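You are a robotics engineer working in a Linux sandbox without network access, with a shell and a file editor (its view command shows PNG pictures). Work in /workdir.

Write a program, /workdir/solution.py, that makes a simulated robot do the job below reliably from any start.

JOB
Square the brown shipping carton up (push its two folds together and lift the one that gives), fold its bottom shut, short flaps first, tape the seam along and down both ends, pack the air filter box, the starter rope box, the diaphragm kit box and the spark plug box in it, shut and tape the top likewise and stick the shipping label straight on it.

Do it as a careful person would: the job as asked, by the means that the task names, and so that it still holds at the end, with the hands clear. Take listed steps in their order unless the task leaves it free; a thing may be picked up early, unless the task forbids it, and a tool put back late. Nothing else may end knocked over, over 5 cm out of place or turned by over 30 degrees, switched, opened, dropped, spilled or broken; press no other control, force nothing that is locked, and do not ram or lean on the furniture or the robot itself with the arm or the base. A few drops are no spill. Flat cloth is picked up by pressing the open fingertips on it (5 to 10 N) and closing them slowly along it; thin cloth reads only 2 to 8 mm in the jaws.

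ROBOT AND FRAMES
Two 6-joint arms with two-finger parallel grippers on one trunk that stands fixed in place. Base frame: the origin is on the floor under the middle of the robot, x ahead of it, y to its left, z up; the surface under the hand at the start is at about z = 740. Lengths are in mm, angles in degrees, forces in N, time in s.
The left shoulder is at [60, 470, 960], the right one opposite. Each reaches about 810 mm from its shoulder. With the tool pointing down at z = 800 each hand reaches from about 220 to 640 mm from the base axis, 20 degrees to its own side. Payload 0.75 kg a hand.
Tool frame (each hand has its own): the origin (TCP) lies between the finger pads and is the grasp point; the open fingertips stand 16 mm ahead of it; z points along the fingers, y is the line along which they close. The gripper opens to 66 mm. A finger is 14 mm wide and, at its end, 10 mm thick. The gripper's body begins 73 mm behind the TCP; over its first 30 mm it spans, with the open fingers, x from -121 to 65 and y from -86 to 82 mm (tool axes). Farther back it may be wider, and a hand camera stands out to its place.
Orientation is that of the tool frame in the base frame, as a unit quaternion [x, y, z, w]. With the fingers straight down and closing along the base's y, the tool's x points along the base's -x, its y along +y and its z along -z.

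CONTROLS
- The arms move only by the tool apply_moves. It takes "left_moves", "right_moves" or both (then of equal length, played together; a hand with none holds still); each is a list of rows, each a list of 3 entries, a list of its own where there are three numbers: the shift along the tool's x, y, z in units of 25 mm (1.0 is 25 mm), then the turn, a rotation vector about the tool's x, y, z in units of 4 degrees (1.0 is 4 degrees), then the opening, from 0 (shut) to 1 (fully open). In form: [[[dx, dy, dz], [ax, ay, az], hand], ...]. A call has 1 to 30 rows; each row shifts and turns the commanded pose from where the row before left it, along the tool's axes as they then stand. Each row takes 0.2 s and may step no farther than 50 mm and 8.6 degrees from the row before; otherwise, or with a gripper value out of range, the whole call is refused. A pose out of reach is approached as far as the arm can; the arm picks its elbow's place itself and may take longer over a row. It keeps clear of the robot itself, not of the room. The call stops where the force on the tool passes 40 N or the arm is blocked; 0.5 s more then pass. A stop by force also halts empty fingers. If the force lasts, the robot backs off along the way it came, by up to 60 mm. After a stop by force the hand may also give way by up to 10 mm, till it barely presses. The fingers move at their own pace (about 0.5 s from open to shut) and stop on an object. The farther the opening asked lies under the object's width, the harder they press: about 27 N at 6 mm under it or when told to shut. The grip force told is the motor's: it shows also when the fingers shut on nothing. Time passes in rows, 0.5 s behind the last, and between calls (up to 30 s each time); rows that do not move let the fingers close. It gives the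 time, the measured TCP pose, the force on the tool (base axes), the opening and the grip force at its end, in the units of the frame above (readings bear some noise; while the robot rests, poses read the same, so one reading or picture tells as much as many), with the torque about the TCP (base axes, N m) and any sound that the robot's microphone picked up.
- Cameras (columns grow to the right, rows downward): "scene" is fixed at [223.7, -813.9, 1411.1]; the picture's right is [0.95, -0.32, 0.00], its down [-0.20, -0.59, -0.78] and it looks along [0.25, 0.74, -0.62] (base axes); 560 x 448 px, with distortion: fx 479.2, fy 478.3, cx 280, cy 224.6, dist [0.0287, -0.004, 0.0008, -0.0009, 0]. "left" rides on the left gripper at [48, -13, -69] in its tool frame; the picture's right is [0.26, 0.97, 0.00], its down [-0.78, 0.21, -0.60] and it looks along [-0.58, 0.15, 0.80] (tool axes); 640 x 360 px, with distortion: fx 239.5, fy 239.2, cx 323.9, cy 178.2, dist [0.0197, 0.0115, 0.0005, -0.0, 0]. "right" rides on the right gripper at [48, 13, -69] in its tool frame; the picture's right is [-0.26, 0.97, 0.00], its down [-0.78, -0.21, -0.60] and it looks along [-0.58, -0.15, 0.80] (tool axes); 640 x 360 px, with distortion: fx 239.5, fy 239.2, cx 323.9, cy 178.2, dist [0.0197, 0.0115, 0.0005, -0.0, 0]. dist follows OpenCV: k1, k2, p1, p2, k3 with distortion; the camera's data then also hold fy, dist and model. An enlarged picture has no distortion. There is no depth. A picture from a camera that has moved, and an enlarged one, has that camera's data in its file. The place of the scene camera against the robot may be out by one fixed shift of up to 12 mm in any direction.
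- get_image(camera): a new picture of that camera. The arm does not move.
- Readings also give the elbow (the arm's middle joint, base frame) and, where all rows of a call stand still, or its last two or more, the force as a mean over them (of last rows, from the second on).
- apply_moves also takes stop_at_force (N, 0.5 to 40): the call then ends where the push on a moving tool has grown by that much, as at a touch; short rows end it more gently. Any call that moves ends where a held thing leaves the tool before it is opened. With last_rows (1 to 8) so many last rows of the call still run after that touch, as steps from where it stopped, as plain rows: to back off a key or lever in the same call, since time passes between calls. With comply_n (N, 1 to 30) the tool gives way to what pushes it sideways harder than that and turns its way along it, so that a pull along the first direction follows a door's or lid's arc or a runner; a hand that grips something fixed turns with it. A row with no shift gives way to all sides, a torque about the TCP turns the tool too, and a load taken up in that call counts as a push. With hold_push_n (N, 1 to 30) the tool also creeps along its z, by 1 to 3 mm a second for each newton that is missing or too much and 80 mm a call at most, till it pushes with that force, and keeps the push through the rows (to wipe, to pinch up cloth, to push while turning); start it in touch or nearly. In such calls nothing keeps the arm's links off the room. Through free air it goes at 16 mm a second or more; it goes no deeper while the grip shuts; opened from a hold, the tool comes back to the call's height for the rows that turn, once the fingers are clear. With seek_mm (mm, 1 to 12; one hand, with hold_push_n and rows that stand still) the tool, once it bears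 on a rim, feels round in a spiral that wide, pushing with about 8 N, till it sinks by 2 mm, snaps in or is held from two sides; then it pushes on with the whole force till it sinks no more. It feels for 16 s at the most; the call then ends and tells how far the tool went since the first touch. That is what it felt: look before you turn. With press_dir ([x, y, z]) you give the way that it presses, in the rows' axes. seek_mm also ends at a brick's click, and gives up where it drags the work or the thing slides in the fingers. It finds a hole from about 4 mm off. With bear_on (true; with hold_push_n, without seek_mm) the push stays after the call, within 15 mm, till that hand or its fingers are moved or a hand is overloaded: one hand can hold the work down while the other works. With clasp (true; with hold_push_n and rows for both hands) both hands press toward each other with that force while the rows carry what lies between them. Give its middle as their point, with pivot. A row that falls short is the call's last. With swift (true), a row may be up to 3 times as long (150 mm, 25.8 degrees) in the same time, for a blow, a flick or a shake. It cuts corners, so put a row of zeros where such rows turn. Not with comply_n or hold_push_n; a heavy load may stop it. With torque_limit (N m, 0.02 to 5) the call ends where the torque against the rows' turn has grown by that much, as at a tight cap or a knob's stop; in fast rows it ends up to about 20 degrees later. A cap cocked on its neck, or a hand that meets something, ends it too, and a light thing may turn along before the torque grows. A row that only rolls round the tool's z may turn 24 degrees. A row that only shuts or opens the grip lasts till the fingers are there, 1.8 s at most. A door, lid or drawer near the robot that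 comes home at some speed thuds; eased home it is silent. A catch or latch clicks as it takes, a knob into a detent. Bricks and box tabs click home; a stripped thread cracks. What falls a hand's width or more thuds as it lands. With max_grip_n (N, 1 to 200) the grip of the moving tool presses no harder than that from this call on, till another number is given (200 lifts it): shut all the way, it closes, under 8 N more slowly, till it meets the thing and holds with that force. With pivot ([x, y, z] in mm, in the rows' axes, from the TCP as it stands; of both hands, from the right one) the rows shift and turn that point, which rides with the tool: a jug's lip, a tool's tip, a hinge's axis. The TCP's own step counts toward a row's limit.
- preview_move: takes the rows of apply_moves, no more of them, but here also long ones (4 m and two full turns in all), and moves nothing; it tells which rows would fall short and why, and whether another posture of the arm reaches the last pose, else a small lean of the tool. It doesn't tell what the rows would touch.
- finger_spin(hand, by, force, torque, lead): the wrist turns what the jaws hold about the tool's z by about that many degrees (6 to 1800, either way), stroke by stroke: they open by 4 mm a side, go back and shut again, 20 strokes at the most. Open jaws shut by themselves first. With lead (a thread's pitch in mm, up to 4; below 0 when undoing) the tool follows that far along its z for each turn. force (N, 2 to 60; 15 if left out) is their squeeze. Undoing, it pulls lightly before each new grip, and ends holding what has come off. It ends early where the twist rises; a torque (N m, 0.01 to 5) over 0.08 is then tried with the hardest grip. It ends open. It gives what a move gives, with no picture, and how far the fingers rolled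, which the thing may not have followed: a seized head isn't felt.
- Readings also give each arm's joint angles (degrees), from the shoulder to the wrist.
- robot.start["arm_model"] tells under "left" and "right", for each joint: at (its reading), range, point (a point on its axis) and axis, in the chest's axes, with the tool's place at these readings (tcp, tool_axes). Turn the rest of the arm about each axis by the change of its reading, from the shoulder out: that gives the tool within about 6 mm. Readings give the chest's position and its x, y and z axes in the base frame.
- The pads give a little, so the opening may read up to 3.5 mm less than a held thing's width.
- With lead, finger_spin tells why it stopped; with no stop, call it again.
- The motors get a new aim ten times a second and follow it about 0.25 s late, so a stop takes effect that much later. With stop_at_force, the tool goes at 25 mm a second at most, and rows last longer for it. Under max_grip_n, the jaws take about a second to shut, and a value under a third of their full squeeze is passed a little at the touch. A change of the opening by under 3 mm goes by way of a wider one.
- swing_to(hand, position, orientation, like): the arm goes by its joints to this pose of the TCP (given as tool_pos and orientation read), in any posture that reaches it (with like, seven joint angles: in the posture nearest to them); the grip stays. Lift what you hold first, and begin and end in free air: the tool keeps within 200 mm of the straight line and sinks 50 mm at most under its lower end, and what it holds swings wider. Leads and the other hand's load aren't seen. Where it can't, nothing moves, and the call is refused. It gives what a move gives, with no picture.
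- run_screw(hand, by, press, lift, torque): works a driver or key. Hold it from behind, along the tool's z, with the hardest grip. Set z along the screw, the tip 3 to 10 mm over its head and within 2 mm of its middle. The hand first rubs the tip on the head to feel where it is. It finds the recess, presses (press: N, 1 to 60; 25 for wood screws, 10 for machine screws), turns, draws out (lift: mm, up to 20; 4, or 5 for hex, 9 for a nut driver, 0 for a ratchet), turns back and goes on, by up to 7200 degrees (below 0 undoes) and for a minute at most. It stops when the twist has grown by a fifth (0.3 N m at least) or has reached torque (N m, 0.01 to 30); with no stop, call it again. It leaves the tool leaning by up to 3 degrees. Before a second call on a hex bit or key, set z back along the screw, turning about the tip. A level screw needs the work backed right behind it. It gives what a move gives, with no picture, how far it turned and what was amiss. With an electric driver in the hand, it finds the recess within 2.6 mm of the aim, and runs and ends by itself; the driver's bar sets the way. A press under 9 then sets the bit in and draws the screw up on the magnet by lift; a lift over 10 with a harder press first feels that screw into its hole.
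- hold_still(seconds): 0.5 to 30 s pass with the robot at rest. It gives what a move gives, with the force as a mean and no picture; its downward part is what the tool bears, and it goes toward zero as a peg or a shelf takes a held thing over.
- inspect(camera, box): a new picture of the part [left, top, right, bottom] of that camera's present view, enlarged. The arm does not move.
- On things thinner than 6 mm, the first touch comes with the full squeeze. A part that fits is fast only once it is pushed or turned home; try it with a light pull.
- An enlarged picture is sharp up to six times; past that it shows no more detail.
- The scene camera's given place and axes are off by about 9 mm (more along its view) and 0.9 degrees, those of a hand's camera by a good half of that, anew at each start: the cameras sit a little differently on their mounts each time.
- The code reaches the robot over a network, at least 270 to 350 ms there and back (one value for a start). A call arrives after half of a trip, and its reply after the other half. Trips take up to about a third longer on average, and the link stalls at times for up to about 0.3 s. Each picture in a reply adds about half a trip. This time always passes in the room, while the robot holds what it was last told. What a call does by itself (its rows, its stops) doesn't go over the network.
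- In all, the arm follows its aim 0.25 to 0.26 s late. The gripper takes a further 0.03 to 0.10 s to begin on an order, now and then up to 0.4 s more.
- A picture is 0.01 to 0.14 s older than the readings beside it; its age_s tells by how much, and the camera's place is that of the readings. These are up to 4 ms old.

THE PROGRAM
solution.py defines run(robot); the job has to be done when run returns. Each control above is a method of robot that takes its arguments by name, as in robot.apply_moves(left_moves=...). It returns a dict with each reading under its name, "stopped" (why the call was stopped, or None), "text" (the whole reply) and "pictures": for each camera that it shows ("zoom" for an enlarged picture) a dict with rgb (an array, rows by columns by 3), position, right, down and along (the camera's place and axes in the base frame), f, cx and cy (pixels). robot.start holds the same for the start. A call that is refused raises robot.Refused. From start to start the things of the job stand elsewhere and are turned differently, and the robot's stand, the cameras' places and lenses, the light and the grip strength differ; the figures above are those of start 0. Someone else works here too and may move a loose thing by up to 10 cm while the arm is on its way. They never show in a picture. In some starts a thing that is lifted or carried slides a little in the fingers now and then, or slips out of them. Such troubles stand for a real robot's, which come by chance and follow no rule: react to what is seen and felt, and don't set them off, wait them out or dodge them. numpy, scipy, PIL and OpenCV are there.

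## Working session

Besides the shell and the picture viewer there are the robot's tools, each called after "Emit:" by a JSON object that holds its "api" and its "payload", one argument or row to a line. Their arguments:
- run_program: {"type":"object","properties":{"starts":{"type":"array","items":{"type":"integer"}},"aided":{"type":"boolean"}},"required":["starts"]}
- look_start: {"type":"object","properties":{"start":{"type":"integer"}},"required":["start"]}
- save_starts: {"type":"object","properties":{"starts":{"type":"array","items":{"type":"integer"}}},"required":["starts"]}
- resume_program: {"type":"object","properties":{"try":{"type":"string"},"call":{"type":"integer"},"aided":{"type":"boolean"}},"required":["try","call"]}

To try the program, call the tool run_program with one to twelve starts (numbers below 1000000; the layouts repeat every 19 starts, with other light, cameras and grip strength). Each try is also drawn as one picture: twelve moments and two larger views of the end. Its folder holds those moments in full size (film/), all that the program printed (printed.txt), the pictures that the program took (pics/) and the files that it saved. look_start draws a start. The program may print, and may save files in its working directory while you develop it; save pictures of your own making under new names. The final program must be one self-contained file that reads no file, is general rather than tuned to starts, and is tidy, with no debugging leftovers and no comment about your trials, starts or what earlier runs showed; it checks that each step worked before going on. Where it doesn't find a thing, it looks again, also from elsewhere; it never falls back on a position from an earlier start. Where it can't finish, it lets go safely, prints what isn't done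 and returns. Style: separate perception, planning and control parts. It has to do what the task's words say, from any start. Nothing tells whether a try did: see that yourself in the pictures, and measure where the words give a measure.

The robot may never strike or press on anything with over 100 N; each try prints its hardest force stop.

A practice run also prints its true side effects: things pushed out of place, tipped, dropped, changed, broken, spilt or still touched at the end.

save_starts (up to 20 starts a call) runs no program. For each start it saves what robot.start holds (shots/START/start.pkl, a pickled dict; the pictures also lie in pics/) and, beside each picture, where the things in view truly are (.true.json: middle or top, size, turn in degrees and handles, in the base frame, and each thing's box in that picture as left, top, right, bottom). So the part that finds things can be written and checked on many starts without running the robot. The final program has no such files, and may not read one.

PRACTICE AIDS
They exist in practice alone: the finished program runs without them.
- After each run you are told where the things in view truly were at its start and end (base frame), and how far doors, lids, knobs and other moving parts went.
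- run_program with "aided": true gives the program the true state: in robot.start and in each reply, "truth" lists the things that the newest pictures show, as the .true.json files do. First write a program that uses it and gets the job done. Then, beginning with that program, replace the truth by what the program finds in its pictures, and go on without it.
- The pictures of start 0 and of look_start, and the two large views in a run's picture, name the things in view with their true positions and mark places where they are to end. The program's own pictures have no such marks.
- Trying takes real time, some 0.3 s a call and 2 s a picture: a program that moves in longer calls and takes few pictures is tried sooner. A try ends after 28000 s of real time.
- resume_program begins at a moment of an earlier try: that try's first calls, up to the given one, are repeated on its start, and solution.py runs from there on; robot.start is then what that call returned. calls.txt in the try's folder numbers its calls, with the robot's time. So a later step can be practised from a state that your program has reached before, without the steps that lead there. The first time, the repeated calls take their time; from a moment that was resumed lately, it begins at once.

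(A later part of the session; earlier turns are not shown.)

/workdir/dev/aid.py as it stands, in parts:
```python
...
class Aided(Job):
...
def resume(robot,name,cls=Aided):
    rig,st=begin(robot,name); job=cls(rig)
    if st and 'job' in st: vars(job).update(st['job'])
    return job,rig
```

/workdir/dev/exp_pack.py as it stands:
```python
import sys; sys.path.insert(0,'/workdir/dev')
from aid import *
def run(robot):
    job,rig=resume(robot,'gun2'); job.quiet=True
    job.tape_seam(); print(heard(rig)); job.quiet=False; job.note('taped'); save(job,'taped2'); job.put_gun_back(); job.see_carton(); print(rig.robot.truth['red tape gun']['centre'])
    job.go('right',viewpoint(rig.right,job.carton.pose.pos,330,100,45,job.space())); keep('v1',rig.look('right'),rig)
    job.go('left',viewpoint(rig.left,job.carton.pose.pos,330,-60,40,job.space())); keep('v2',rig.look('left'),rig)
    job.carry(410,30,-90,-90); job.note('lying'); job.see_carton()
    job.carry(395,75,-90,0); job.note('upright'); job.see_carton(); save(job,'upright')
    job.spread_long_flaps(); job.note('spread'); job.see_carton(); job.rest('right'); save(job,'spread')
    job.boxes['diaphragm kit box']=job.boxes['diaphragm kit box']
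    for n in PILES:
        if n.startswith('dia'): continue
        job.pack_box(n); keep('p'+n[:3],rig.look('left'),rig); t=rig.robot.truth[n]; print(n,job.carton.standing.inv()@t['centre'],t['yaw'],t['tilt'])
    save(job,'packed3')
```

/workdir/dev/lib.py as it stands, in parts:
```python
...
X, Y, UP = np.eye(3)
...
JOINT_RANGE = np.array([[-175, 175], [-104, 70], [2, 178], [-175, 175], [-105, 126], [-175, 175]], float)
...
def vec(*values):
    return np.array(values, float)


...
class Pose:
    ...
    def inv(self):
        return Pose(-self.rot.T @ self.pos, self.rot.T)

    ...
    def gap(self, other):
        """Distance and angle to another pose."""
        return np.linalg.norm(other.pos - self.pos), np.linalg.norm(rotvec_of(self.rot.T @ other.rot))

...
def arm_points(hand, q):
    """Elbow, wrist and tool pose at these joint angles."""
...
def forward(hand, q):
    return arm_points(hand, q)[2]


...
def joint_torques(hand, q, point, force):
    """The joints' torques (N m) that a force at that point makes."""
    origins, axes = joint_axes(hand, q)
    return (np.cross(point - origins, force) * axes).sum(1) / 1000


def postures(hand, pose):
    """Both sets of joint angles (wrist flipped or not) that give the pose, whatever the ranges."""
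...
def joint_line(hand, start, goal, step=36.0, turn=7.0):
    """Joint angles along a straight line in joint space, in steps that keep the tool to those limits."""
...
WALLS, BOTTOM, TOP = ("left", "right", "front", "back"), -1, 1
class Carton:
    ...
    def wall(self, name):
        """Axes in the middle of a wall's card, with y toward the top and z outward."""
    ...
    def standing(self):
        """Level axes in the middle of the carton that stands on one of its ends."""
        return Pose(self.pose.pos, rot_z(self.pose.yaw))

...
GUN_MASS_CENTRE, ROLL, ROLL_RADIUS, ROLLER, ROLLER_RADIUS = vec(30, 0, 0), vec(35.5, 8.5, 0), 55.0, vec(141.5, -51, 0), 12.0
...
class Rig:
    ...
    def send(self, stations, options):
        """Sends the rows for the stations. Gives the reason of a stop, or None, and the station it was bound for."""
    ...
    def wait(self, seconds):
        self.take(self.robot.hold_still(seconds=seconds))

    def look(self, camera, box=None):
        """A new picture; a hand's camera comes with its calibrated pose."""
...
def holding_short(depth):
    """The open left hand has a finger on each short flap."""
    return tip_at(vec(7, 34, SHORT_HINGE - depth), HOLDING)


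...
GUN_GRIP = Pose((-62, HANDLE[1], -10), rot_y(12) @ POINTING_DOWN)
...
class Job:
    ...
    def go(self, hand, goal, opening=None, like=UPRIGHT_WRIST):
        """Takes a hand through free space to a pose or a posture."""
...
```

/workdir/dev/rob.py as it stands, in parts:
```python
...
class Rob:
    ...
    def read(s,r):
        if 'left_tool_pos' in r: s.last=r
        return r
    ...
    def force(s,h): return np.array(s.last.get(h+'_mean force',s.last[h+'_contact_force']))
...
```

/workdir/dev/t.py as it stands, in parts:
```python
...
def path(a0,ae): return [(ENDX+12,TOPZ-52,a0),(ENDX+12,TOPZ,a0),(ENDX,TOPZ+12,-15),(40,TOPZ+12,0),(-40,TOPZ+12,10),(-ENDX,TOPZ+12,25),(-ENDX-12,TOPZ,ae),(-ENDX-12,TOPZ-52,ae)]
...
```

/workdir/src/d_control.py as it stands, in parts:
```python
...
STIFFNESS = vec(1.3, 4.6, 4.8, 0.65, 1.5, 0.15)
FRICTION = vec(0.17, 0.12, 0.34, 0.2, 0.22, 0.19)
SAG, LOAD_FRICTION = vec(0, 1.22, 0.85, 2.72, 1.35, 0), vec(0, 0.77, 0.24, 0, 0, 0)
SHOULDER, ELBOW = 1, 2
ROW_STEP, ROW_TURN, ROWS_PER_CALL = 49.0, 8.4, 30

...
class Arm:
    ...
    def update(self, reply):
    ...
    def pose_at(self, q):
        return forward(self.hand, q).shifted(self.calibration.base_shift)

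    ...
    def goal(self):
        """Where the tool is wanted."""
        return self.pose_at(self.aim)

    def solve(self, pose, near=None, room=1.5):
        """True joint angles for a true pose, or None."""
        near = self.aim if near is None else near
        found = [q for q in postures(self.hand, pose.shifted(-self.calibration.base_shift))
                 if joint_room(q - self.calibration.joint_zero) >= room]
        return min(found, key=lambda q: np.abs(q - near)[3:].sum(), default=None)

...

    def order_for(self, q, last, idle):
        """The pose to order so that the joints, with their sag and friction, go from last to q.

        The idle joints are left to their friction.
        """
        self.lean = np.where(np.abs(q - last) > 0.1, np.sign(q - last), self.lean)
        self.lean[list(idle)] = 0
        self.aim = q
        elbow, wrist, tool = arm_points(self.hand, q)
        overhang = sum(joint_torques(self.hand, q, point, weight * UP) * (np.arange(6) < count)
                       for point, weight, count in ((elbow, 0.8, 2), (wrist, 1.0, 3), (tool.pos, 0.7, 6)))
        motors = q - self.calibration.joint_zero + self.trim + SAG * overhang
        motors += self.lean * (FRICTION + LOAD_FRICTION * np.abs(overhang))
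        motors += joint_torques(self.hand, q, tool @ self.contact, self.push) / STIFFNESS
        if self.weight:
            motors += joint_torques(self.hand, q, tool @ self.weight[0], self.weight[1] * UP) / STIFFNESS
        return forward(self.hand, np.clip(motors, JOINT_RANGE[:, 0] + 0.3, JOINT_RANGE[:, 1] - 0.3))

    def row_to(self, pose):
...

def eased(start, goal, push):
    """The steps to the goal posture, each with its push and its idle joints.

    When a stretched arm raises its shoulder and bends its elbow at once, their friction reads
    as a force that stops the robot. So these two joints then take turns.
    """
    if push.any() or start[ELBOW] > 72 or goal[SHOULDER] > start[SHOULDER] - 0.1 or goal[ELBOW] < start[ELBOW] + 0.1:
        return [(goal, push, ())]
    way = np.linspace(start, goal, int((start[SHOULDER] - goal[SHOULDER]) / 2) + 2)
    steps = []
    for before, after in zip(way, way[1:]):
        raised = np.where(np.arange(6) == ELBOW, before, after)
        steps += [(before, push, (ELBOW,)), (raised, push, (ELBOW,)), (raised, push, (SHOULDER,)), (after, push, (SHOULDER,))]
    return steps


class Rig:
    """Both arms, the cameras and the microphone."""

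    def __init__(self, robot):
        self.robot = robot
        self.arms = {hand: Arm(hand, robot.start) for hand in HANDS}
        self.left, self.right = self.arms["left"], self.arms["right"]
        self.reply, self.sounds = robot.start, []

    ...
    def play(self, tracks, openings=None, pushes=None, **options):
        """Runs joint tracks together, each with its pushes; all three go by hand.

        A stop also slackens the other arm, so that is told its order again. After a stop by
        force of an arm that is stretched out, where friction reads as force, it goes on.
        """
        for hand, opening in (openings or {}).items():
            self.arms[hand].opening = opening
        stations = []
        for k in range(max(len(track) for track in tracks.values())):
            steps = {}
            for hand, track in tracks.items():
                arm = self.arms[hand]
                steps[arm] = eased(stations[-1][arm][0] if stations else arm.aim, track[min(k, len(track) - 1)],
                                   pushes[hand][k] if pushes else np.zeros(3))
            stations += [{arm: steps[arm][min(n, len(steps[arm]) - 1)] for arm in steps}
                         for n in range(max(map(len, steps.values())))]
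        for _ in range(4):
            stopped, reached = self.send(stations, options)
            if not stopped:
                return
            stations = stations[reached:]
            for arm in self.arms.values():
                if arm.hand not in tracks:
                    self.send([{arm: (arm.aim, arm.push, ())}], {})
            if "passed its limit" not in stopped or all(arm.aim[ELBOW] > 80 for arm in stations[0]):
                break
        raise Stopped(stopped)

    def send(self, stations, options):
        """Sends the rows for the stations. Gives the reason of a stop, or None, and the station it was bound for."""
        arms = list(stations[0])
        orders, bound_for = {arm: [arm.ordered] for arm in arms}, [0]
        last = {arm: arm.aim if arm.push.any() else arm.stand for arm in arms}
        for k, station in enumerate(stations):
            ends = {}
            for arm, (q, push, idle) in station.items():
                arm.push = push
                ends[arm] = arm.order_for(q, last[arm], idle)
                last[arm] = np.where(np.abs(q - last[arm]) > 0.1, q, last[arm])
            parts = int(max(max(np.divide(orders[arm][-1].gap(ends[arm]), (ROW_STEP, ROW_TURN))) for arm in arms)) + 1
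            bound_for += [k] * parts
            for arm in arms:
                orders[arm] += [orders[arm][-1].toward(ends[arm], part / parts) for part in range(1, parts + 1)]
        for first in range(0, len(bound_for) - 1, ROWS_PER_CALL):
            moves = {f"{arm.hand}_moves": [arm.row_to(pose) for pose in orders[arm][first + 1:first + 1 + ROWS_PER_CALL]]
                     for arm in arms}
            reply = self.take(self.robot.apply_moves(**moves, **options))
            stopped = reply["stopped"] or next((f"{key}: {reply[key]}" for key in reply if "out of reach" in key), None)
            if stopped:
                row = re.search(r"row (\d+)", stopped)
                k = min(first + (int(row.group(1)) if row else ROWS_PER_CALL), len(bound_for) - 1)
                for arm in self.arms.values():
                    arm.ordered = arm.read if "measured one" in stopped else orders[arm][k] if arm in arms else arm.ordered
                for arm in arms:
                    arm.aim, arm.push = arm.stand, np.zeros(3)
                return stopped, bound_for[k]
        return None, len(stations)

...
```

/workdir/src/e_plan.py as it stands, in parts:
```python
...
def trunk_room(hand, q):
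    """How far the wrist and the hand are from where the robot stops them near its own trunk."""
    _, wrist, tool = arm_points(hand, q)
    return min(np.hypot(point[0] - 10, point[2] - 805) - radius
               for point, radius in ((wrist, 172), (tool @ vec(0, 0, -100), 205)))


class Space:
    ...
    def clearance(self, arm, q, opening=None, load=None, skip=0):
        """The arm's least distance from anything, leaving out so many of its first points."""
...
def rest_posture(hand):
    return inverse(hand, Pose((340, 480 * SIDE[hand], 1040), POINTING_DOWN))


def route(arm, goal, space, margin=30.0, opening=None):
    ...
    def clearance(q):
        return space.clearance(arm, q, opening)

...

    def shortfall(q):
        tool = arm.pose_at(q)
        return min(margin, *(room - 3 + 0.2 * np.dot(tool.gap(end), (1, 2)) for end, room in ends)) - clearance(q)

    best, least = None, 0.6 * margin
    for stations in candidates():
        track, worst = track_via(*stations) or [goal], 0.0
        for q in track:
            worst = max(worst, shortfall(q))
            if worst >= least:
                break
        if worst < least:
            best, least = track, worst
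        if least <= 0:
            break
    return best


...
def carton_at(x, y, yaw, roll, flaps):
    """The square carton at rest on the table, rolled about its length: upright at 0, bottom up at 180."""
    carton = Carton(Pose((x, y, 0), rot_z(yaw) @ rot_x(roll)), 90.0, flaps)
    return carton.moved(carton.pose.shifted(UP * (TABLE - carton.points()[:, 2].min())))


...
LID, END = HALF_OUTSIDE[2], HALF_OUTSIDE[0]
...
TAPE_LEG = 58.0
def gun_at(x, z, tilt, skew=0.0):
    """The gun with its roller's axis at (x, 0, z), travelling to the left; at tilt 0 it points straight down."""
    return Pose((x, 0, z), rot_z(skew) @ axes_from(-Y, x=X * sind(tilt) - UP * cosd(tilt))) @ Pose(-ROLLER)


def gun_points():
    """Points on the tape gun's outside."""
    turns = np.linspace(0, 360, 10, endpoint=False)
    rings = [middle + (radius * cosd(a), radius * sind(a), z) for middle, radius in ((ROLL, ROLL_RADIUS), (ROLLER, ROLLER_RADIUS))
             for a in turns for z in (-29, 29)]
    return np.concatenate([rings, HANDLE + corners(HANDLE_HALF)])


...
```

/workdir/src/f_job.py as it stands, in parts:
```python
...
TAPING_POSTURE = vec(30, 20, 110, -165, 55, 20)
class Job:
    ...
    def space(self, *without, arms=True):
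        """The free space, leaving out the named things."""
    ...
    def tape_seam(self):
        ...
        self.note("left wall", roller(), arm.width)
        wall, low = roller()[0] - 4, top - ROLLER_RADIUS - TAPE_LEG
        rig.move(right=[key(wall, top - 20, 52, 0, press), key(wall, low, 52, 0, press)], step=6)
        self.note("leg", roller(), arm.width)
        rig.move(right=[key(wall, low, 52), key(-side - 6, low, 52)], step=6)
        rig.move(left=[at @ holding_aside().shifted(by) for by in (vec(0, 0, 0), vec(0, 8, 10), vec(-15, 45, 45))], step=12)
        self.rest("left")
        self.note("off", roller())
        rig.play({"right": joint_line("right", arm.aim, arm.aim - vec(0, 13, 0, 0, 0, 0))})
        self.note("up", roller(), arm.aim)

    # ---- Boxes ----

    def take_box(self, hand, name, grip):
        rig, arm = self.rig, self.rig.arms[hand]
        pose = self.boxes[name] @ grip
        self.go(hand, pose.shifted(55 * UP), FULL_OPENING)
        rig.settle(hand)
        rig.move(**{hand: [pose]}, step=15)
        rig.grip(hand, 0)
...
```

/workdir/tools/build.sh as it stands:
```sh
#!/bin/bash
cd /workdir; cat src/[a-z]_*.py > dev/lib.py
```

Emit:
{"api": "resume_program", "payload": {
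  "try": "038_start14",
  "call": 185,
  "aided": true
}}

```text
start 14: the program ran to its end; ended at 492 s after 23 calls; force stops 2, the hardest at 40 N; side effects: parcel back bottom is still touched; parcel front bottom is still touched; parcel gun is still touched; parcel gun does not stay where it was left; picture: runs/049_start14/film.png
truly, at the start (base frame, mm): brown shipping carton middle [405.0, 55.0, 742.0], turned -90.0 degrees; air filter box middle [289.0, 320.0, 757.0], turned -90.0 degrees; brown shipping carton inside top [360.0, 55.0, 818.0], turned -90.0 degrees; starter rope box middle [523.0, 217.0, 755.0], turned -177.0 degrees; diaphragm kit box middle [615.0, 103.0, 751.0], turned -94.0 degrees; spark plug box middle [427.0, 308.0, 753.0], turned 22.0 degrees; shipping label middle [605.0, -170.0, 815.0], turned -90.0 degrees; brown shipping carton back bottom flap middle [316.0, -95.0, 751.0], turned to 0.0 degrees (shut 90.0, open 0.0); brown shipping carton back wall middle [405.0, -95.0, 751.0], turned to 178.0 degrees (shut 90.0, open 0.0); brown shipping carton back top flap middle [494.0, -95.0, 751.0], turned to 0.0 degrees (shut 90.0, open 0.0); brown shipping carton front bottom flap middle [316.0, 55.0, 742.0], turned to 0.0 degrees (shut 90.0, open 0.0); brown shipping carton left bottom flap middle [320.0, 90.0, 748.0], turned to 0.0 degrees (shut 90.0, open 0.0); brown shipping carton left wall middle [405.0, 90.0, 748.0], turned to 2.0 degrees (shut 90.0, open 0.0); brown shipping carton front top flap middle [494.0, 55.0, 742.0], turned to 0.0 degrees (shut 90.0, open 0.0); brown shipping carton left top flap middle [490.0, 90.0, 748.0], turned to 0.0 degrees (shut 90.0, open 0.0); red tape gun middle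 [449.0, -346.0, 769.0], turned 10.0 degrees
truly, at the end (base frame, mm): brown shipping carton middle [371.0, -59.0, 866.0], turned -63.0 degrees; air filter box middle [307.0, 460.0, 757.0], turned 1.0 degrees; brown shipping carton inside top [439.0, -24.0, 911.0], turned -63.0 degrees; starter rope box middle [539.0, 451.0, 755.0], turned -180.0 degrees; diaphragm kit box middle [615.0, 103.0, 751.0], turned -94.0 degrees; spark plug box middle [417.0, 490.0, 753.0], turned 1.0 degrees; shipping label middle [605.0, -170.0, 815.0], turned -90.0 degrees; brown shipping carton front bottom flap middle [404.0, -42.0, 925.0], turned to 78.2 degrees (shut 90.0, open 0.0); brown shipping carton left bottom flap middle [405.0, 38.0, 914.0], turned to 89.4 degrees (shut 90.0, open 0.0); brown shipping carton back bottom flap middle [477.0, -12.0, 924.0], turned to 79.3 degrees (shut 90.0, open 0.0); red tape gun middle [741.0, -508.0, 1087.0], turned -129.0 degrees; brown shipping carton left wall middle [390.0, 73.0, 866.0], turned to 87.4 degrees (shut 90.0, open 0.0); brown shipping carton right bottom flap middle [475.0, -92.0, 914.0], turned to 89.4 degrees (shut 90.0, open 0.0); brown shipping carton back wall middle [510.0, 5.0, 866.0], turned to 92.6 degrees (shut 90.0, open 0.0); brown shipping carton right wall middle [491.0, -126.0, 866.0], turned to 87.4 degrees (shut 90.0, open 0.0); brown shipping carton left top flap middle [390.0, 73.0, 781.0], turned to 0.0 degrees (shut 90.0, open 0.0)
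truly, parts that move: brown shipping carton back bottom flap turns from 90 (shut) to 0 (open) degrees: 0 at the start, 0 to 90.3 on the way, 79.3 at the end; brown shipping carton back wall turns from 90 (shut) to 0 (open) degrees: 178 at the start, 92.5 to 178 on the way, 92.6 at the end; brown shipping carton back top flap turns from 90 (shut) to 0 (open) degrees: 0 at the start, 0 to 0 on the way, 0 at the end; brown shipping carton front bottom flap turns from 90 (shut) to 0 (open) degrees: 0 at the start, 0 to 90.3 on the way, 78.2 at the end; brown shipping carton left bottom flap turns from 90 (shut) to 0 (open) degrees: 0 at the start, 0 to 90 on the way, 89.4 at the end; brown shipping carton left wall turns from 90 (shut) to 0 (open) degrees: 2 at the start, 2 to 87.5 on the way, 87.4 at the end; brown shipping carton front top flap turns from 90 (shut) to 0 (open) degrees: 0 at the start, 0 to 0 on the way, 0 at the end; brown shipping carton left top flap turns from 90 (shut) to 0 (open) degrees: 0 at the start, 0 to 0 on the way, 0 at the end
resumed 038_start14/ck_gun2.pkl
30 50 12 14.0 -1.1 [8. 2. 1.]  [-13.    0.5]
30 50 4 14.0 -0.7 [ 4. -1. -5.]  [-12.5   0.3]
34 50 12 14.6 -1.0 [ 7.  1. -2.]  [-13.2   1. ]
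34 50 4 14.6 -1.0 [ 4.  1. -5.]  [-12.6   0.4]
38 50 12 15.1 -0.7 [ 8.  2. -4.]  [-12.9   0.7]
38 50 4 15.1 -1.1 [-3. -1. -5.] row 5 (right hand): the force [-1.5  1.3]
45 70 12 15.3 -1.6 [ 3.  1. -3.] row 8 (right hand): the arm w [-1.9  0. ]
42 50 12 15.6 -0.8 [ 6.  1. -5.]  [-11.8  -2.1]
42 50 4 15.6 -0.5 [-4. -1. -5.] row 5 (right hand): the force [-0.6 -0.9]
46 50 12 15.9 -1.3 [ 4.  1. -4.] row 8 (right hand): the arm w [-1.3 -0.8]
50 50 12 16.2 -1.7 [-2. -0. -4.] row 8 (right hand): the arm w [-1.5 -0.4]
```

```bash
cd /workdir; cat > solution.py <<'E'
import sys; sys.path.insert(0,'/workdir/dev')
from aid import *
import lib
def run(robot):
    job,rig=resume(robot,'gun2'); a=rig.right; Z=np.zeros(3); G=GUN_GRIP.inv()@GUN_MASS_CENTRE
    lib.eased=lambda s,g,p:[(g,p,())]
    def load(q):
        e,w,t=arm_points('right',q); f=lambda p,m:abs(joint_torques('right',q,p,m*UP)[1])
        return 10.5*(f(e,.8)+f(w,1)+f(t.pos,.7))+f(t@G,4.5)
    job.go('right',vec(20,0,100,-113,48,-117))
    job.go('right',vec(20,30,60,-113,122,-140))
    for j5,j6 in ((122,-140),(122,-100),(115,-140),(108,-140),(100,-140),(92,-140),(84,-140),(76,-140),(68,-140)):
        Q=vec(20,64,30,-113,j5,j6)
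        s,_=rig.send([{a:(q,Z,())} for q in joint_line('right',a.aim,Q,step=20)],{})
        if s: print('down',s)
        d0=(a.stand-Q).round(1); rig.wait(2); n=14
        s,k=rig.send([{a:(Q+vec(0,-10,0,0,0,0)*i/n,Z,())} for i in range(1,n+1)],{})
        print(j5,j6,f'{load(Q):.1f}',d0,a.force.round(),(s or '')[11:40],(a.stand-Q)[1:3].round(1))
        if s: break
    rig.look('scene')
E
echo
```

```text
(no output)
```

Emit:
{"api": "resume_program", "payload": {
  "try": "038_start14",
  "call": 185,
  "aided": true
}}

```text
start 14: the program ran to its end; ended at 483 s after 18 calls; force stops 1, the hardest at 40 N; side effects: parcel back bottom is still touched; parcel front bottom is still touched; parcel gun is still touched; picture: runs/050_start14/film.png
truly, at the start (base frame, mm): brown shipping carton middle [405.0, 55.0, 742.0], turned -90.0 degrees; air filter box middle [289.0, 320.0, 757.0], turned -90.0 degrees; brown shipping carton inside top [360.0, 55.0, 818.0], turned -90.0 degrees; starter rope box middle [523.0, 217.0, 755.0], turned -177.0 degrees; diaphragm kit box middle [615.0, 103.0, 751.0], turned -94.0 degrees; spark plug box middle [427.0, 308.0, 753.0], turned 22.0 degrees; shipping label middle [605.0, -170.0, 815.0], turned -90.0 degrees; brown shipping carton back bottom flap middle [316.0, -95.0, 751.0], turned to 0.0 degrees (shut 90.0, open 0.0); brown shipping carton back wall middle [405.0, -95.0, 751.0], turned to 178.0 degrees (shut 90.0, open 0.0); brown shipping carton back top flap middle [494.0, -95.0, 751.0], turned to 0.0 degrees (shut 90.0, open 0.0); brown shipping carton front bottom flap middle [316.0, 55.0, 742.0], turned to 0.0 degrees (shut 90.0, open 0.0); brown shipping carton left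 bottom flap middle [320.0, 90.0, 748.0], turned to 0.0 degrees (shut 90.0, open 0.0); brown shipping carton left wall middle [405.0, 90.0, 748.0], turned to 2.0 degrees (shut 90.0, open 0.0); brown shipping carton front top flap middle [494.0, 55.0, 742.0], turned to 0.0 degrees (shut 90.0, open 0.0); brown shipping carton left top flap middle [490.0, 90.0, 748.0], turned to 0.0 degrees (shut 90.0, open 0.0); red tape gun middle [449.0, -346.0, 769.0], turned 10.0 degrees
truly, at the end (base frame, mm): brown shipping carton middle [370.0, -59.0, 866.0], turned -63.0 degrees; air filter box middle [307.0, 460.0, 757.0], turned 1.0 degrees; brown shipping carton inside top [438.0, -24.0, 911.0], turned -63.0 degrees; starter rope box middle [539.0, 451.0, 755.0], turned -180.0 degrees; diaphragm kit box middle [615.0, 103.0, 751.0], turned -94.0 degrees; spark plug box middle [417.0, 490.0, 753.0], turned 1.0 degrees; shipping label middle [605.0, -170.0, 815.0], turned -90.0 degrees; brown shipping carton left bottom flap middle [405.0, 38.0, 913.0], turned to 89.7 degrees (shut 90.0, open 0.0); brown shipping carton front bottom flap middle [404.0, -42.0, 918.0], turned to 89.1 degrees (shut 90.0, open 0.0); brown shipping carton back bottom flap middle [476.0, -12.0, 918.0], turned to 89.2 degrees (shut 90.0, open 0.0); red tape gun middle [604.0, -444.0, 1072.0], turned -162.0 degrees; brown shipping carton left wall middle [389.0, 72.0, 866.0], turned to 87.4 degrees (shut 90.0, open 0.0); brown shipping carton back wall middle [510.0, 5.0, 866.0], turned to 92.6 degrees (shut 90.0, open 0.0); brown shipping carton right bottom flap middle [475.0, -92.0, 913.0], turned to 89.7 degrees (shut 90.0, open 0.0); brown shipping carton right wall middle [491.0, -127.0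, 866.0], turned to 87.4 degrees (shut 90.0, open 0.0); brown shipping carton left top flap middle [389.0, 73.0, 781.0], turned to 0.0 degrees (shut 90.0, open 0.0)
truly, parts that move: brown shipping carton back bottom flap turns from 90 (shut) to 0 (open) degrees: 0 at the start, 0 to 90.3 on the way, 89.2 at the end; brown shipping carton back wall turns from 90 (shut) to 0 (open) degrees: 178 at the start, 92.5 to 178 on the way, 92.6 at the end; brown shipping carton back top flap turns from 90 (shut) to 0 (open) degrees: 0 at the start, 0 to 0 on the way, 0 at the end; brown shipping carton front bottom flap turns from 90 (shut) to 0 (open) degrees: 0 at the start, 0 to 90.3 on the way, 89.1 at the end; brown shipping carton left bottom flap turns from 90 (shut) to 0 (open) degrees: 0 at the start, 0 to 90 on the way, 89.7 at the end; brown shipping carton left wall turns from 90 (shut) to 0 (open) degrees: 2 at the start, 2 to 87.5 on the way, 87.4 at the end; brown shipping carton front top flap turns from 90 (shut) to 0 (open) degrees: 0 at the start, 0 to 0 on the way, 0 at the end; brown shipping carton left top flap turns from 90 (shut) to 0 (open) degrees: 0 at the start, 0 to 0 on the way, 0 at the end
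resumed 038_start14/ck_gun2.pkl
122 -140 14.3 [-0.1 -1.5  2.7  0.7  0.6  1.2] [12.  3. -4.]  [-11.8   2.7]
122 -100 14.5 [ 0.1 -1.3  2.   0.   0.5  1.5] [15.  5. -3.]  [-12.   3.]
115 -140 14.6 [ 0.2 -1.8  3.1 -0.2  0.7  1.3] [ 7.  3. -5.]  [-11.4   2.7]
108 -140 14.8 [-0.  -1.3  1.8 -0.5  0.6  0.5] [14.  6. -3.]  [-12.3   3.5]
100 -140 15.1 [-0.1 -1.8  3.4 -0.5  0.8  1.1] [-11.  -4.  -3.] row 8 (right hand): the force [-1.8  3.4]
```

```bash
cd /workdir; python3 - <<'E'
p='src/d_control.py'; s=open(p).read()
s=s.replace('''    def order_for(self, q, last, idle):
        """The pose to order so that the joints, with their sag and friction, go from last to q.

        The idle joints are left to their friction.
        """
        self.lean = np.where(np.abs(q - last) > 0.1, np.sign(q - last), self.lean)
        self.lean[list(idle)] = 0
        self.aim = q
        elbow, wrist, tool = arm_points(self.hand, q)
        overhang = sum(joint_torques(self.hand, q, point, weight * UP) * (np.arange(6) < count)
                       for point, weight, count in ((elbow, 0.8, 2), (wrist, 1.0, 3), (tool.pos, 0.7, 6)))
        motors = q - self.calibration.joint_zero + self.trim + SAG * overhang
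        motors += self.lean * (FRICTION + LOAD_FRICTION * np.abs(overhang))
        motors += joint_torques(self.hand, q, tool @ self.contact, self.push) / STIFFNESS
        if self.weight:
            motors += joint_torques(self.hand, q, tool @ self.weight[0], self.weight[1] * UP) / STIFFNESS
        return forward(self.hand, np.clip(motors, JOINT_RANGE[:, 0] + 0.3, JOINT_RANGE[:, 1] - 0.3))
''','''    def burden(self, q):
        """For each joint, the arm's own overhang (m) and the torque that a held thing asks."""
        elbow, wrist, tool = arm_points(self.hand, q)
        overhang = sum(joint_torques(self.hand, q, point, weight * UP) * (np.arange(6) < count)
                       for point, weight, count in ((elbow, 0.8, 2), (wrist, 1.0, 3), (tool.pos, 0.7, 6)))
        middle, weight = self.weight or (np.zeros(3), 0.0)
        return overhang, joint_torques(self.hand, q, tool @ middle, weight * UP)

    def strain(self, q):
        """The torque that the shoulder bears, as a part of the most that it can lift."""
        overhang, held = self.burden(q)
        return -(ARM_WEIGHT * overhang[SHOULDER] + held[SHOULDER]) / SHOULDER_TORQUE

    def order_for(self, q, last):
        """The pose to order so that the joints, with their sag and friction, go from last to q."""
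        self.lean = np.where(np.abs(q - last) > 0.1, np.sign(q - last), self.lean)
        self.aim = q
        overhang, held = self.burden(q)
        motors = q - self.calibration.joint_zero + self.trim + SAG * overhang
        motors += self.lean * (FRICTION + LOAD_FRICTION * np.abs(overhang))
        motors += (held + joint_torques(self.hand, q, forward(self.hand, q) @ self.contact, self.push)) / STIFFNESS
        return forward(self.hand, np.clip(motors, JOINT_RANGE[:, 0] + 0.3, JOINT_RANGE[:, 1] - 0.3))

    def rows_needed(self, start, goal):
        """A strained shoulder and a nearly straight elbow can only move slowly."""
        return max((start[SHOULDER] - goal[SHOULDER]) / (1.0 if self.strain(start) > 0.9 else 6.0),
                   abs(goal[ELBOW] - start[ELBOW]) / np.interp(start[ELBOW], (40, 90), (2.5, 9.0)))
''')
i=s.index("\ndef eased(start"); j=s.index("class Rig:")
s=s[:i]+"\n"+s[j:]
old=s[s.index("        stations = []\n"):s.index("        for _ in range(4):\n            stopped")]
s=s.replace(old,'''        count = max(len(track) for track in tracks.values())
        stations = [{self.arms[hand]: (track[min(k, len(track) - 1)], pushes[hand][k] if pushes else np.zeros(3))
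                     for hand, track in tracks.items()} for k in range(count)]
''')
s=s.replace("(arm.aim, arm.push, ())","(arm.aim, arm.push)")
s=s.replace('''            ends = {}
            for arm, (q, push, idle) in station.items():
                arm.push = push
                ends[arm] = arm.order_for(q, last[arm], idle)
                last[arm] = np.where(np.abs(q - last[arm]) > 0.1, q, last[arm])
            parts = int(max(max(np.divide(orders[arm][-1].gap(ends[arm]), (ROW_STEP, ROW_TURN))) for arm in arms)) + 1
''','''            ends, parts = {}, 1
            for arm, (q, push) in station.items():
                slow, arm.push = arm.rows_needed(arm.aim, q), push
                ends[arm] = arm.order_for(q, last[arm])
                last[arm] = np.where(np.abs(q - last[arm]) > 0.1, q, last[arm])
                parts = max(parts, int(max(slow, *np.divide(orders[arm][-1].gap(ends[arm]), (ROW_STEP, ROW_TURN)))) + 1)
''')
s=s.replace("SHOULDER, ELBOW = 1, 2\n","SHOULDER, ELBOW, ARM_WEIGHT, SHOULDER_TORQUE = 1, 2, 10.5, 15.0\n")
open(p,'w').write(s)

p='src/e_plan.py'; s=open(p).read()
s=s.replace('''    def shortfall(q):
        tool = arm.pose_at(q)
''','''    def shortfall(q, before):
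        if q[SHOULDER] < before[SHOULDER] and arm.strain(before) > 0.975:
            return margin
        tool = arm.pose_at(q)
''')
s=s.replace('''        for q in track:
            worst = max(worst, shortfall(q))
''','''        for before, q in zip([arm.aim] + track, track):
            worst = max(worst, shortfall(q, before))
''')
s+='' 
s=s.replace('''def gun_points():''','''def gun_exit(q):
    """Postures that bring the gun back from the left wall.

    There the shoulder is too weak to lift it, so the elbow lifts it and the wrist folds it in first.
    """
    raised = vec(q[0], q[1], 30, q[3], q[4], q[5])
    level = vec(q[0], q[1], 30, q[3], q[4] + 15, -145)
    folded = vec(q[0], q[1], 36, -100, 121, -150)
    return [raised, level, folded, folded + vec(-10, -25, 20, 0, 0, 0), vec(35, 15, 95, -110, 70, -110)]


def gun_points():''')
open(p,'w').write(s)

p='src/f_job.py'; s=open(p).read()
old=s[s.index('        rig.play({"right": joint_line("right", arm.aim, arm.aim - vec(0, 13'):s.index("    # ---- Boxes ----")]
s=s.replace(old,'''        way = [arm.aim] + gun_exit(arm.aim)
        rig.play({"right": [q for a, b in zip(way, way[1:]) for q in joint_line("right", a, b, step=25)]})

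''')
open(p,'w').write(s)
E
sh tools/build.sh; cd dev; cat > t.py <<'E'
from aid import *
d=pickle.load(open('/workdir/runs/038_start14/ck_gun2.pkl','rb')); rig=d['rig']; job=Aided(rig); vars(job).update(d['state']['job']); a=rig.right
rig.left.aim=rest_posture('left')
for roll,fl in ((180,{(w,BOTTOM):90 for w in WALLS}),(0,{(w,e):90 for w in WALLS for e in (TOP,BOTTOM)})):
  for x,y,yaw in ((438,-25,-63),):
    job.carton=carton_at(x,y,yaw,roll,fl); at=job.carton.standing; side=END+ROLLER_RADIUS
    q=a.solve(at@gun_at(-side-6,LID-TAPE_LEG-6,52)@job.gun_in_hand.inv(),vec(80,60,44,-116,47,-111)); way=[q]+gun_exit(q); sp=job.space()
    print(roll,q.round(),round(trunk_room('right',q)))
    for A,B in zip(way,way[1:]):
        T=joint_line('right',A,B,step=25); print('  ',B.round(),len(T),'strain',round(a.strain(B),3),'clear',[round(sp.clearance(a,k)) for k in T[::max(1,len(T)//6)]],a.pose_at(B).pos.round(),(a.pose_at(B)@a.contact).round())
    for x_,z_,t_,sk in ((side,LID-TAPE_LEG,-25,-6),(side,LID+18,-20,-6)):
        q=a.solve(at@gun_at(x_,z_,t_,sk)@job.gun_in_hand.inv(),TAPING_POSTURE); print('start',q.round(),round(a.strain(q),2))
E
python3 t.py
```

```text
180 [  80.   61.   43. -114.   48. -116.] 63
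   [  80.   61.   30. -114.   48. -116.] 4 strain 1.132 clear [15, 22, 29, 37] [ 324.  220. 1106.] [385. 128. 931.]
   [  80.   61.   30. -114.   63. -145.] 5 strain 1.091 clear [24, 22, 34, 47, 61] [ 343.  173. 1118.] [388.  11. 999.]
   [  80.   61.   36. -100.  121. -150.] 9 strain 0.944 clear [51, 45, 45, 43, 58, 74, 63, 55, 54] [ 314.  -18. 1059.] [ 194. -120.  925.]
   [  70.   36.   56. -100.  121. -150.] 8 strain 0.808 clear [67, 81, 96, 112, 129, 145, 161, 176] [ 365. -132. 1191.] [ 234. -201. 1047.]
   [  35.   15.   95. -110.   70. -110.] 12 strain 0.742 clear [177, 170, 160, 169, 177, 180] [ 574. -326. 1168.] [ 498. -419. 1000.]
start [  30.   19.  122. -164.   62.   15.] 0.75
start [  32.    8.  117. -159.   48.    3.] 0.72Traceback (most recent call last):
  File "/workdir/dev/t.py", line 7, in <module>
    q=a.solve(at@gun_at(-side-6,LID-TAPE_LEG-6,52)@job.gun_in_hand.inv(),vec(80,60,44,-116,47,-111)); way=[q]+gun_exit(q); sp=job.space()
                                                                                                              ~~~~~~~~^^^
  File "/workdir/dev/lib.py", line 1122, in gun_exit
    raised = vec(q[0], q[1], 30, q[3], q[4], q[5])
                 ~^^^
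TypeError: 'NoneType' object is not subscriptable
```

```bash
cd /workdir/dev; cat > t.py <<'E'
from aid import *
d=pickle.load(open('/workdir/runs/038_start14/ck_gun2.pkl','rb')); rig=d['rig']; job=Aided(rig); vars(job).update(d['state']['job']); a=rig.right
print(a.calibration.values, rig.left.calibration.values)
rig.left.aim=rest_posture('left')
fl={(w,e):90 for w in WALLS for e in (TOP,BOTTOM)}; side=END+ROLLER_RADIUS
def Q(h,P,near): 
    s=postures(h,P); return min(s,key=lambda q:np.abs(q-near)[3:].sum()) if s else np.zeros(6)
for x,y,yaw in ((438,-25,-63),(432,-32,-61),(432,-45,-61),(432,-60,-61),(440,-45,-55),(445,-35,-50),(440,-60,-55)):
    job.carton=carton_at(x,y,yaw,0,fl); at=job.carton.standing
    o=[]
    for leg,t in ((58,52),(45,48)):
        q=Q('right',at@gun_at(-side-3,LID-leg,t)@job.gun_in_hand.inv(),vec(80,60,44,-116,47,-111)); o+=[q.round()[:3],round(trunk_room('right',q))]
    q=Q('right',at@gun_at(side+20,LID-TAPE_LEG,-25,-6)@job.gun_in_hand.inv(),TAPING_POSTURE)
    print(x,y,yaw,*o,'start',q.round(),'hold',Q('left',at@holding_short(27),UPRIGHT_WRIST).round()[:3],Q('left',carton_at(x,y,yaw,180,{}).standing@holding_short(18),UPRIGHT_WRIST).round()[:3])
E
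python3 t.py
```

```text
[-0.9 -0.   0.5  0.8  1.3 -3.7 -7.2 -2.8  7.6  0.5  0.1 -0.2  0.7 -0.  -0.5] [ 0.9  0.1  0.  -1.7 -1.  -1.3 -3.3 -0.   1.4  0.1  0.   0.  -0.7  0.  -0.3]
438 -25 -63 [79. 67. 43.] 18 [79. 63. 49.] 34 start [  27.   31.  121. -169.   74.   20.] hold [48. 57. 43.] [48. 55. 32.]
432 -32 -61 [80. 62. 54.] 10 [80. 58. 58.] 26 start [  25.   31.  122. -172.   74.   22.] hold [49. 57. 44.] [49. 55. 32.]
432 -45 -61 [80. 59. 60.] 10 [79. 55. 64.] 26 start [  23.   31.  123. -174.   74.   23.] hold [50. 61. 36.] [50. 64. 13.]
432 -60 -61 [80. 56. 67.] 10 [79. 53. 70.] 26 start [  21.   30.  124. -177.   75.   24.] hold [51. 68. 22.] [0. 0. 0.]
440 -45 -55 [80. 54. 72.] 8 [79. 50. 75.] 25 start [ 20.  34. 115. 176.  70.  27.] hold [50. 61. 35.] [0. 0. 0.]
445 -35 -50 [80. 51. 78.] 7 [79. 48. 80.] 24 start [ 20.  37. 107. 170.  65.  31.] hold [50. 58. 41.] [50. 57. 28.]
440 -60 -55 [79. 51. 78.] 8 [79. 48. 80.] 25 start [ 18.  33. 116. 174.  70.  29.] hold [51. 69. 20.] [0. 0. 0.]
```

```bash
cd /workdir; sed -i 's/    level = vec(q\[0\], q\[1\], 30, q\[3\], q\[4\] + 15, -145)/    level = vec(q[0], q[1], 30, q[3], q[4] + 15, -140)/; s/    folded = vec(q\[0\], q\[1\], 36, -100, 121, -150)/    folded = vec(q[0] - 5, q[1], 36, -113, 122, -140)/' src/e_plan.py; sh tools/build.sh; cd dev; cat > t.py <<'E'
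from aid import *
d=pickle.load(open('/workdir/runs/038_start14/ck_gun2.pkl','rb')); rig=d['rig']; job=Aided(rig); vars(job).update(d['state']['job']); a=rig.right
rig.left.aim=rest_posture('left')
for roll,fl,(x,y,yaw) in ((180,{(w,BOTTOM):90 for w in WALLS},(438,-25,-63)),(0,{(w,e):90 for w in WALLS for e in (TOP,BOTTOM)},(435,-40,-63))):
    job.carton=carton_at(x,y,yaw,roll,fl); at=job.carton.standing; side=END+ROLLER_RADIUS
    q=a.solve(at@gun_at(-side-6,LID-TAPE_LEG-6,52)@job.gun_in_hand.inv(),vec(80,60,44,-116,47,-111)); way=[q]+gun_exit(q); sp=job.space()
    print(roll,q.round(),round(trunk_room('right',q)))
    for A,B in zip(way,way[1:]):
        T=joint_line('right',A,B,step=25); print('  ',B.round(),len(T),'strain',round(a.strain(B),3),'clear',[round(sp.clearance(a,k)) for k in T[::max(1,len(T)//6)]],a.pose_at(B).pos.round(),(a.pose_at(B)@a.contact).round())
E
python3 t.py; cp exp_pack.py ../solution.py; python3 dry.py 038_start14 gun2 2>&1 | tail -1
```

```text
180 [  80.   61.   43. -114.   48. -116.] 63
   [  80.   61.   30. -114.   48. -116.] 4 strain 1.132 clear [15, 22, 29, 37] [ 324.  220. 1106.] [385. 128. 931.]
   [  80.   61.   30. -114.   63. -140.] 4 strain 1.092 clear [23, 22, 35, 48] [ 343.  173. 1118.] [389.  22. 985.]
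   [  75.   61.   36. -113.  122. -140.] 10 strain 0.946 clear [43, 38, 34, 35, 37, 38, 49, 64, 73, 70] [ 341.  -37. 1096.] [ 271. -125.  922.]
   [  65.   36.   56. -113.  122. -140.] 8 strain 0.808 clear [88, 107, 113, 120, 130, 141, 153, 165] [ 381. -156. 1227.] [ 304. -217. 1046.]
   [  35.   15.   95. -110.   70. -110.] 12 strain 0.742 clear [158, 155, 169, 172, 180, 180] [ 574. -326. 1168.] [ 498. -419. 1000.]
0 [  80.   64.   51. -122.   53. -103.] 11
   [  80.   64.   30. -122.   53. -103.] 7 strain 1.136 clear [17, 26, 35, 44, 56, 70, 86] [ 323.  215. 1089.] [388. 148. 905.]
   [  80.   64.   30. -122.   68. -140.] 6 strain 1.091 clear [76, 75, 80, 93, 107, 109] [ 336.  168. 1106.] [389.   7. 987.]
   [  75.   64.   36. -113.  122. -140.] 9 strain 0.955 clear [110, 103, 94, 87, 85, 86, 92, 100, 111] [ 342.  -30. 1067.] [ 270. -128.  900.]
   [  65.   39.   56. -113.  122. -140.] 8 strain 0.833 clear [116, 124, 134, 145, 158, 171, 180, 180] [ 387. -143. 1202.] [ 306. -213. 1026.]
   [  35.   15.   95. -110.   70. -110.] 12 strain 0.742 clear [180, 180, 180, 180, 180, 180] [ 574. -326. 1168.] [ 498. -419. 1000.]
dry ok, t 273 call 185
```

Emit:
{"api": "resume_program", "payload": {
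  "try": "045_start14",
  "call": 185,
  "aided": true
}}

```text
start 14: the program ran to its end; ended at 722 s after 120 calls; force stops 0; side effects: none; picture: runs/051_start14/film.png
truly, at the start (base frame, mm): brown shipping carton middle [405.0, 55.0, 742.0], turned -90.0 degrees; air filter box middle [289.0, 320.0, 757.0], turned -90.0 degrees; brown shipping carton inside top [360.0, 55.0, 818.0], turned -90.0 degrees; starter rope box middle [523.0, 217.0, 755.0], turned -177.0 degrees; diaphragm kit box middle [615.0, 103.0, 751.0], turned -94.0 degrees; spark plug box middle [427.0, 308.0, 753.0], turned 22.0 degrees; shipping label middle [605.0, -170.0, 815.0], turned -90.0 degrees; brown shipping carton back bottom flap middle [316.0, -95.0, 751.0], turned to 0.0 degrees (shut 90.0, open 0.0); brown shipping carton back wall middle [405.0, -95.0, 751.0], turned to 178.0 degrees (shut 90.0, open 0.0); brown shipping carton back top flap middle [494.0, -95.0, 751.0], turned to 0.0 degrees (shut 90.0, open 0.0); brown shipping carton front bottom flap middle [316.0, 55.0, 742.0], turned to 0.0 degrees (shut 90.0, open 0.0); brown shipping carton left bottom flap middle [320.0, 90.0, 748.0], turned to 0.0 degrees (shut 90.0, open 0.0); brown shipping carton left wall middle [405.0, 90.0, 748.0], turned to 2.0 degrees (shut 90.0, open 0.0); brown shipping carton front top flap middle [494.0, 55.0, 742.0], turned to 0.0 degrees (shut 90.0, open 0.0); brown shipping carton left top flap middle [490.0, 90.0, 748.0], turned to 0.0 degrees (shut 90.0, open 0.0); red tape gun middle [449.0, -346.0, 769.0], turned 10.0 degrees
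truly, at the end (base frame, mm): brown shipping carton middle [474.0, 81.0, 792.0], turned -89.0 degrees; air filter box middle [399.0, 37.0, 764.0], turned 91.0 degrees; starter rope box middle [396.0, 123.0, 762.0], turned 91.0 degrees; diaphragm kit box middle [615.0, 103.0, 751.0], turned -94.0 degrees; spark plug box middle [400.0, 35.0, 794.0], turned 92.0 degrees; shipping label middle [605.0, -170.0, 815.0], turned -90.0 degrees; brown shipping carton right top flap middle [399.0, -35.0, 877.0], turned to -0.0 degrees (shut 90.0, open 0.0); brown shipping carton back top flap middle [300.0, 73.0, 875.0], turned to -32.2 degrees (shut 90.0, open 0.0); brown shipping carton front top flap middle [495.0, 82.0, 875.0], turned to -33.3 degrees (shut 90.0, open 0.0); brown shipping carton left top flap middle [396.0, 189.0, 877.0], turned to 0.0 degrees (shut 90.0, open 0.0); brown shipping carton right wall middle [399.0, -35.0, 792.0], turned to 87.5 degrees (shut 90.0, open 0.0); brown shipping carton back wall middle [321.0, 73.0, 792.0], turned to 92.5 degrees (shut 90.0, open 0.0); brown shipping carton right bottom flap middle [397.0, 4.0, 746.0], turned to 89.8 degrees (shut 90.0, open 0.0); brown shipping carton back bottom flap middle [359.0, 74.0, 742.0], turned to 90.1 degrees (shut 90.0, open 0.0); brown shipping carton front bottom flap middle [436.0, 81.0, 742.0], turned to 90.1 degrees (shut 90.0, open 0.0); brown shipping carton left wall middle [396.0, 189.0, 792.0], turned to 87.5 degrees (shut 90.0, open 0.0)
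truly, parts that move: brown shipping carton back bottom flap turns from 90 (shut) to 0 (open) degrees: 0 at the start, 0 to 90.3 on the way, 90.1 at the end; brown shipping carton back wall turns from 90 (shut) to 0 (open) degrees: 178 at the start, 92.5 to 178 on the way, 92.5 at the end; brown shipping carton back top flap turns from 90 (shut) to 0 (open) degrees: 0 at the start, -40.1 to 0.7 on the way, -32.2 at the end; brown shipping carton front bottom flap turns from 90 (shut) to 0 (open) degrees: 0 at the start, 0 to 90.3 on the way, 90.1 at the end; brown shipping carton left bottom flap turns from 90 (shut) to 0 (open) degrees: 0 at the start, 0 to 90 on the way, 89.8 at the end; brown shipping carton left wall turns from 90 (shut) to 0 (open) degrees: 2 at the start, 2 to 87.5 on the way, 87.5 at the end; brown shipping carton front top flap turns from 90 (shut) to 0 (open) degrees: 0 at the start, -42 to 2.1 on the way, -33.3 at the end; brown shipping carton left top flap turns from 90 (shut) to 0 (open) degrees: 0 at the start, 0 to 0 on the way, 0 at the end
resumed 038_start14/ck_gun2.pkl
190:rip 191:rip, rip 194:rip, rip 197:rip, rip, rip 198:rip, rip 199:rip 200:rip 204:snap
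taped true [ 377. -100.  131.] grip off [-1.  8.  5.] tw [5.9 1.6 1.9] K[440 -27 866] y-63 Z[0 0] c87 [ 5.  5. -5.] 
CK taped2 051_start14 call 207 t 497.3
[453.0, -344.0, 769.0]
clasp [ 23.   43.3  93.8  87.3  78.1 -56.9] [  18.9   58.8   46.3 -121.   -89.5   72.9] 236.1 | K[442 -30 867] y-62 Z[0 0] c87 B[90 90 90 90] T[0 -0 2 1] [-12.  15.   2.] [  0. -15.   1.] 
carried 235.7 | K[417  33 821] y-88 Z[57  2] c88 B[90 90 90 90] T[0 -0 2 1] [ 2. 13. -0.] [ -2. -17.   5.] 
lying | K[415  32 819] y-89 Z[57  1] c88 B[90 90 90 90] T[0 -0 2 1] [ 4. -2. -4.] [ 2.  1. -5.] 
clasp [ 16.   57.2  80.3  80.5  98.5 -48.2] [  24.1   47.5   82.3 -105.8  -76.6  101.2] 235.2 | K[419  35 820] y-89 Z[57  1] c88 B[90 90 90 90] T[0 -0 2 1] [-5. 18.  4.] [ -2. -16.   2.] 
carried 234.1 | K[398  78 794] y-91 Z[0 0] c88 B[90 90 90 90] T[0 -0 2 1] [-3. 15.  3.] [ -3. -17.   2.] 
upright | K[397  79 792] y-89 Z[0 0] c88 B[90 90 90 90] T[0 -0 2 1] [ 4. -1. -4.] [ 3.  2. -4.] 
CK upright 051_start14 call 248 t 595.9
spread | K[397  77 792] y-89 Z[0 0] c88 B[90 90 90 90] T[0 -0 -33 -32] [ 7. -5. -1.] [ 0.  0. -4.] 
CK spread 051_start14 call 259 t 635.0
taken 54.9 [-0.2  0.3 -4.1] | K[397  77 792] y-89 Z[0 0] c88 B[90 90 90 90] T[0 -0 -33 -32] [-0.  0. -4.] [2. 0. 0.] 
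down [ 0.5  1.1 -0.1] 54.9 | K[397  77 792] y-89 Z[0 0] c88 B[90 90 90 90] T[0 -0 -33 -32] [ 0. -1.  2.] [ 2.  0. -0.] 
air filter box [ 40.1   1.1 -28.3] 91.0 0
taken 51.9 [ 0.3 -0.2 -4.1] | K[397  77 792] y-89 Z[0 0] c88 B[90 90 90 90] T[0 -0 -33 -32] [ 0. -0. -4.] [ 1. -1. -0.] 
down [-1.3  1.6  0.1] 51.9 | K[397  77 792] y-89 Z[0 0] c88 B[90 90 90 90] T[0 -0 -33 -32] [ 0. -1.  2.] [ 0.  1. -0.] 
starter rope box [-45.9  -0.9 -30.3] 91.0 0
taken 24.7 [ 0.2 -0.8 -4.3] | K[397  77 792] y-89 Z[0 0] c88 B[90 90 90 90] T[0 -0 -33 -32] [ 0. -1. -4.] [0. 0. 0.] 
down [ 0.9 -0.3  2.9] 24.7 | K[397  77 792] y-89 Z[0 0] c88 B[90 90 90 90] T[0 -0 -33 -32] [ 0. -1.  2.] [ 1.  1. -1.] 
spark plug box [42.2  2.   1.7] 92.0 0
CK packed3 051_start14 call 305 t 721.4
```

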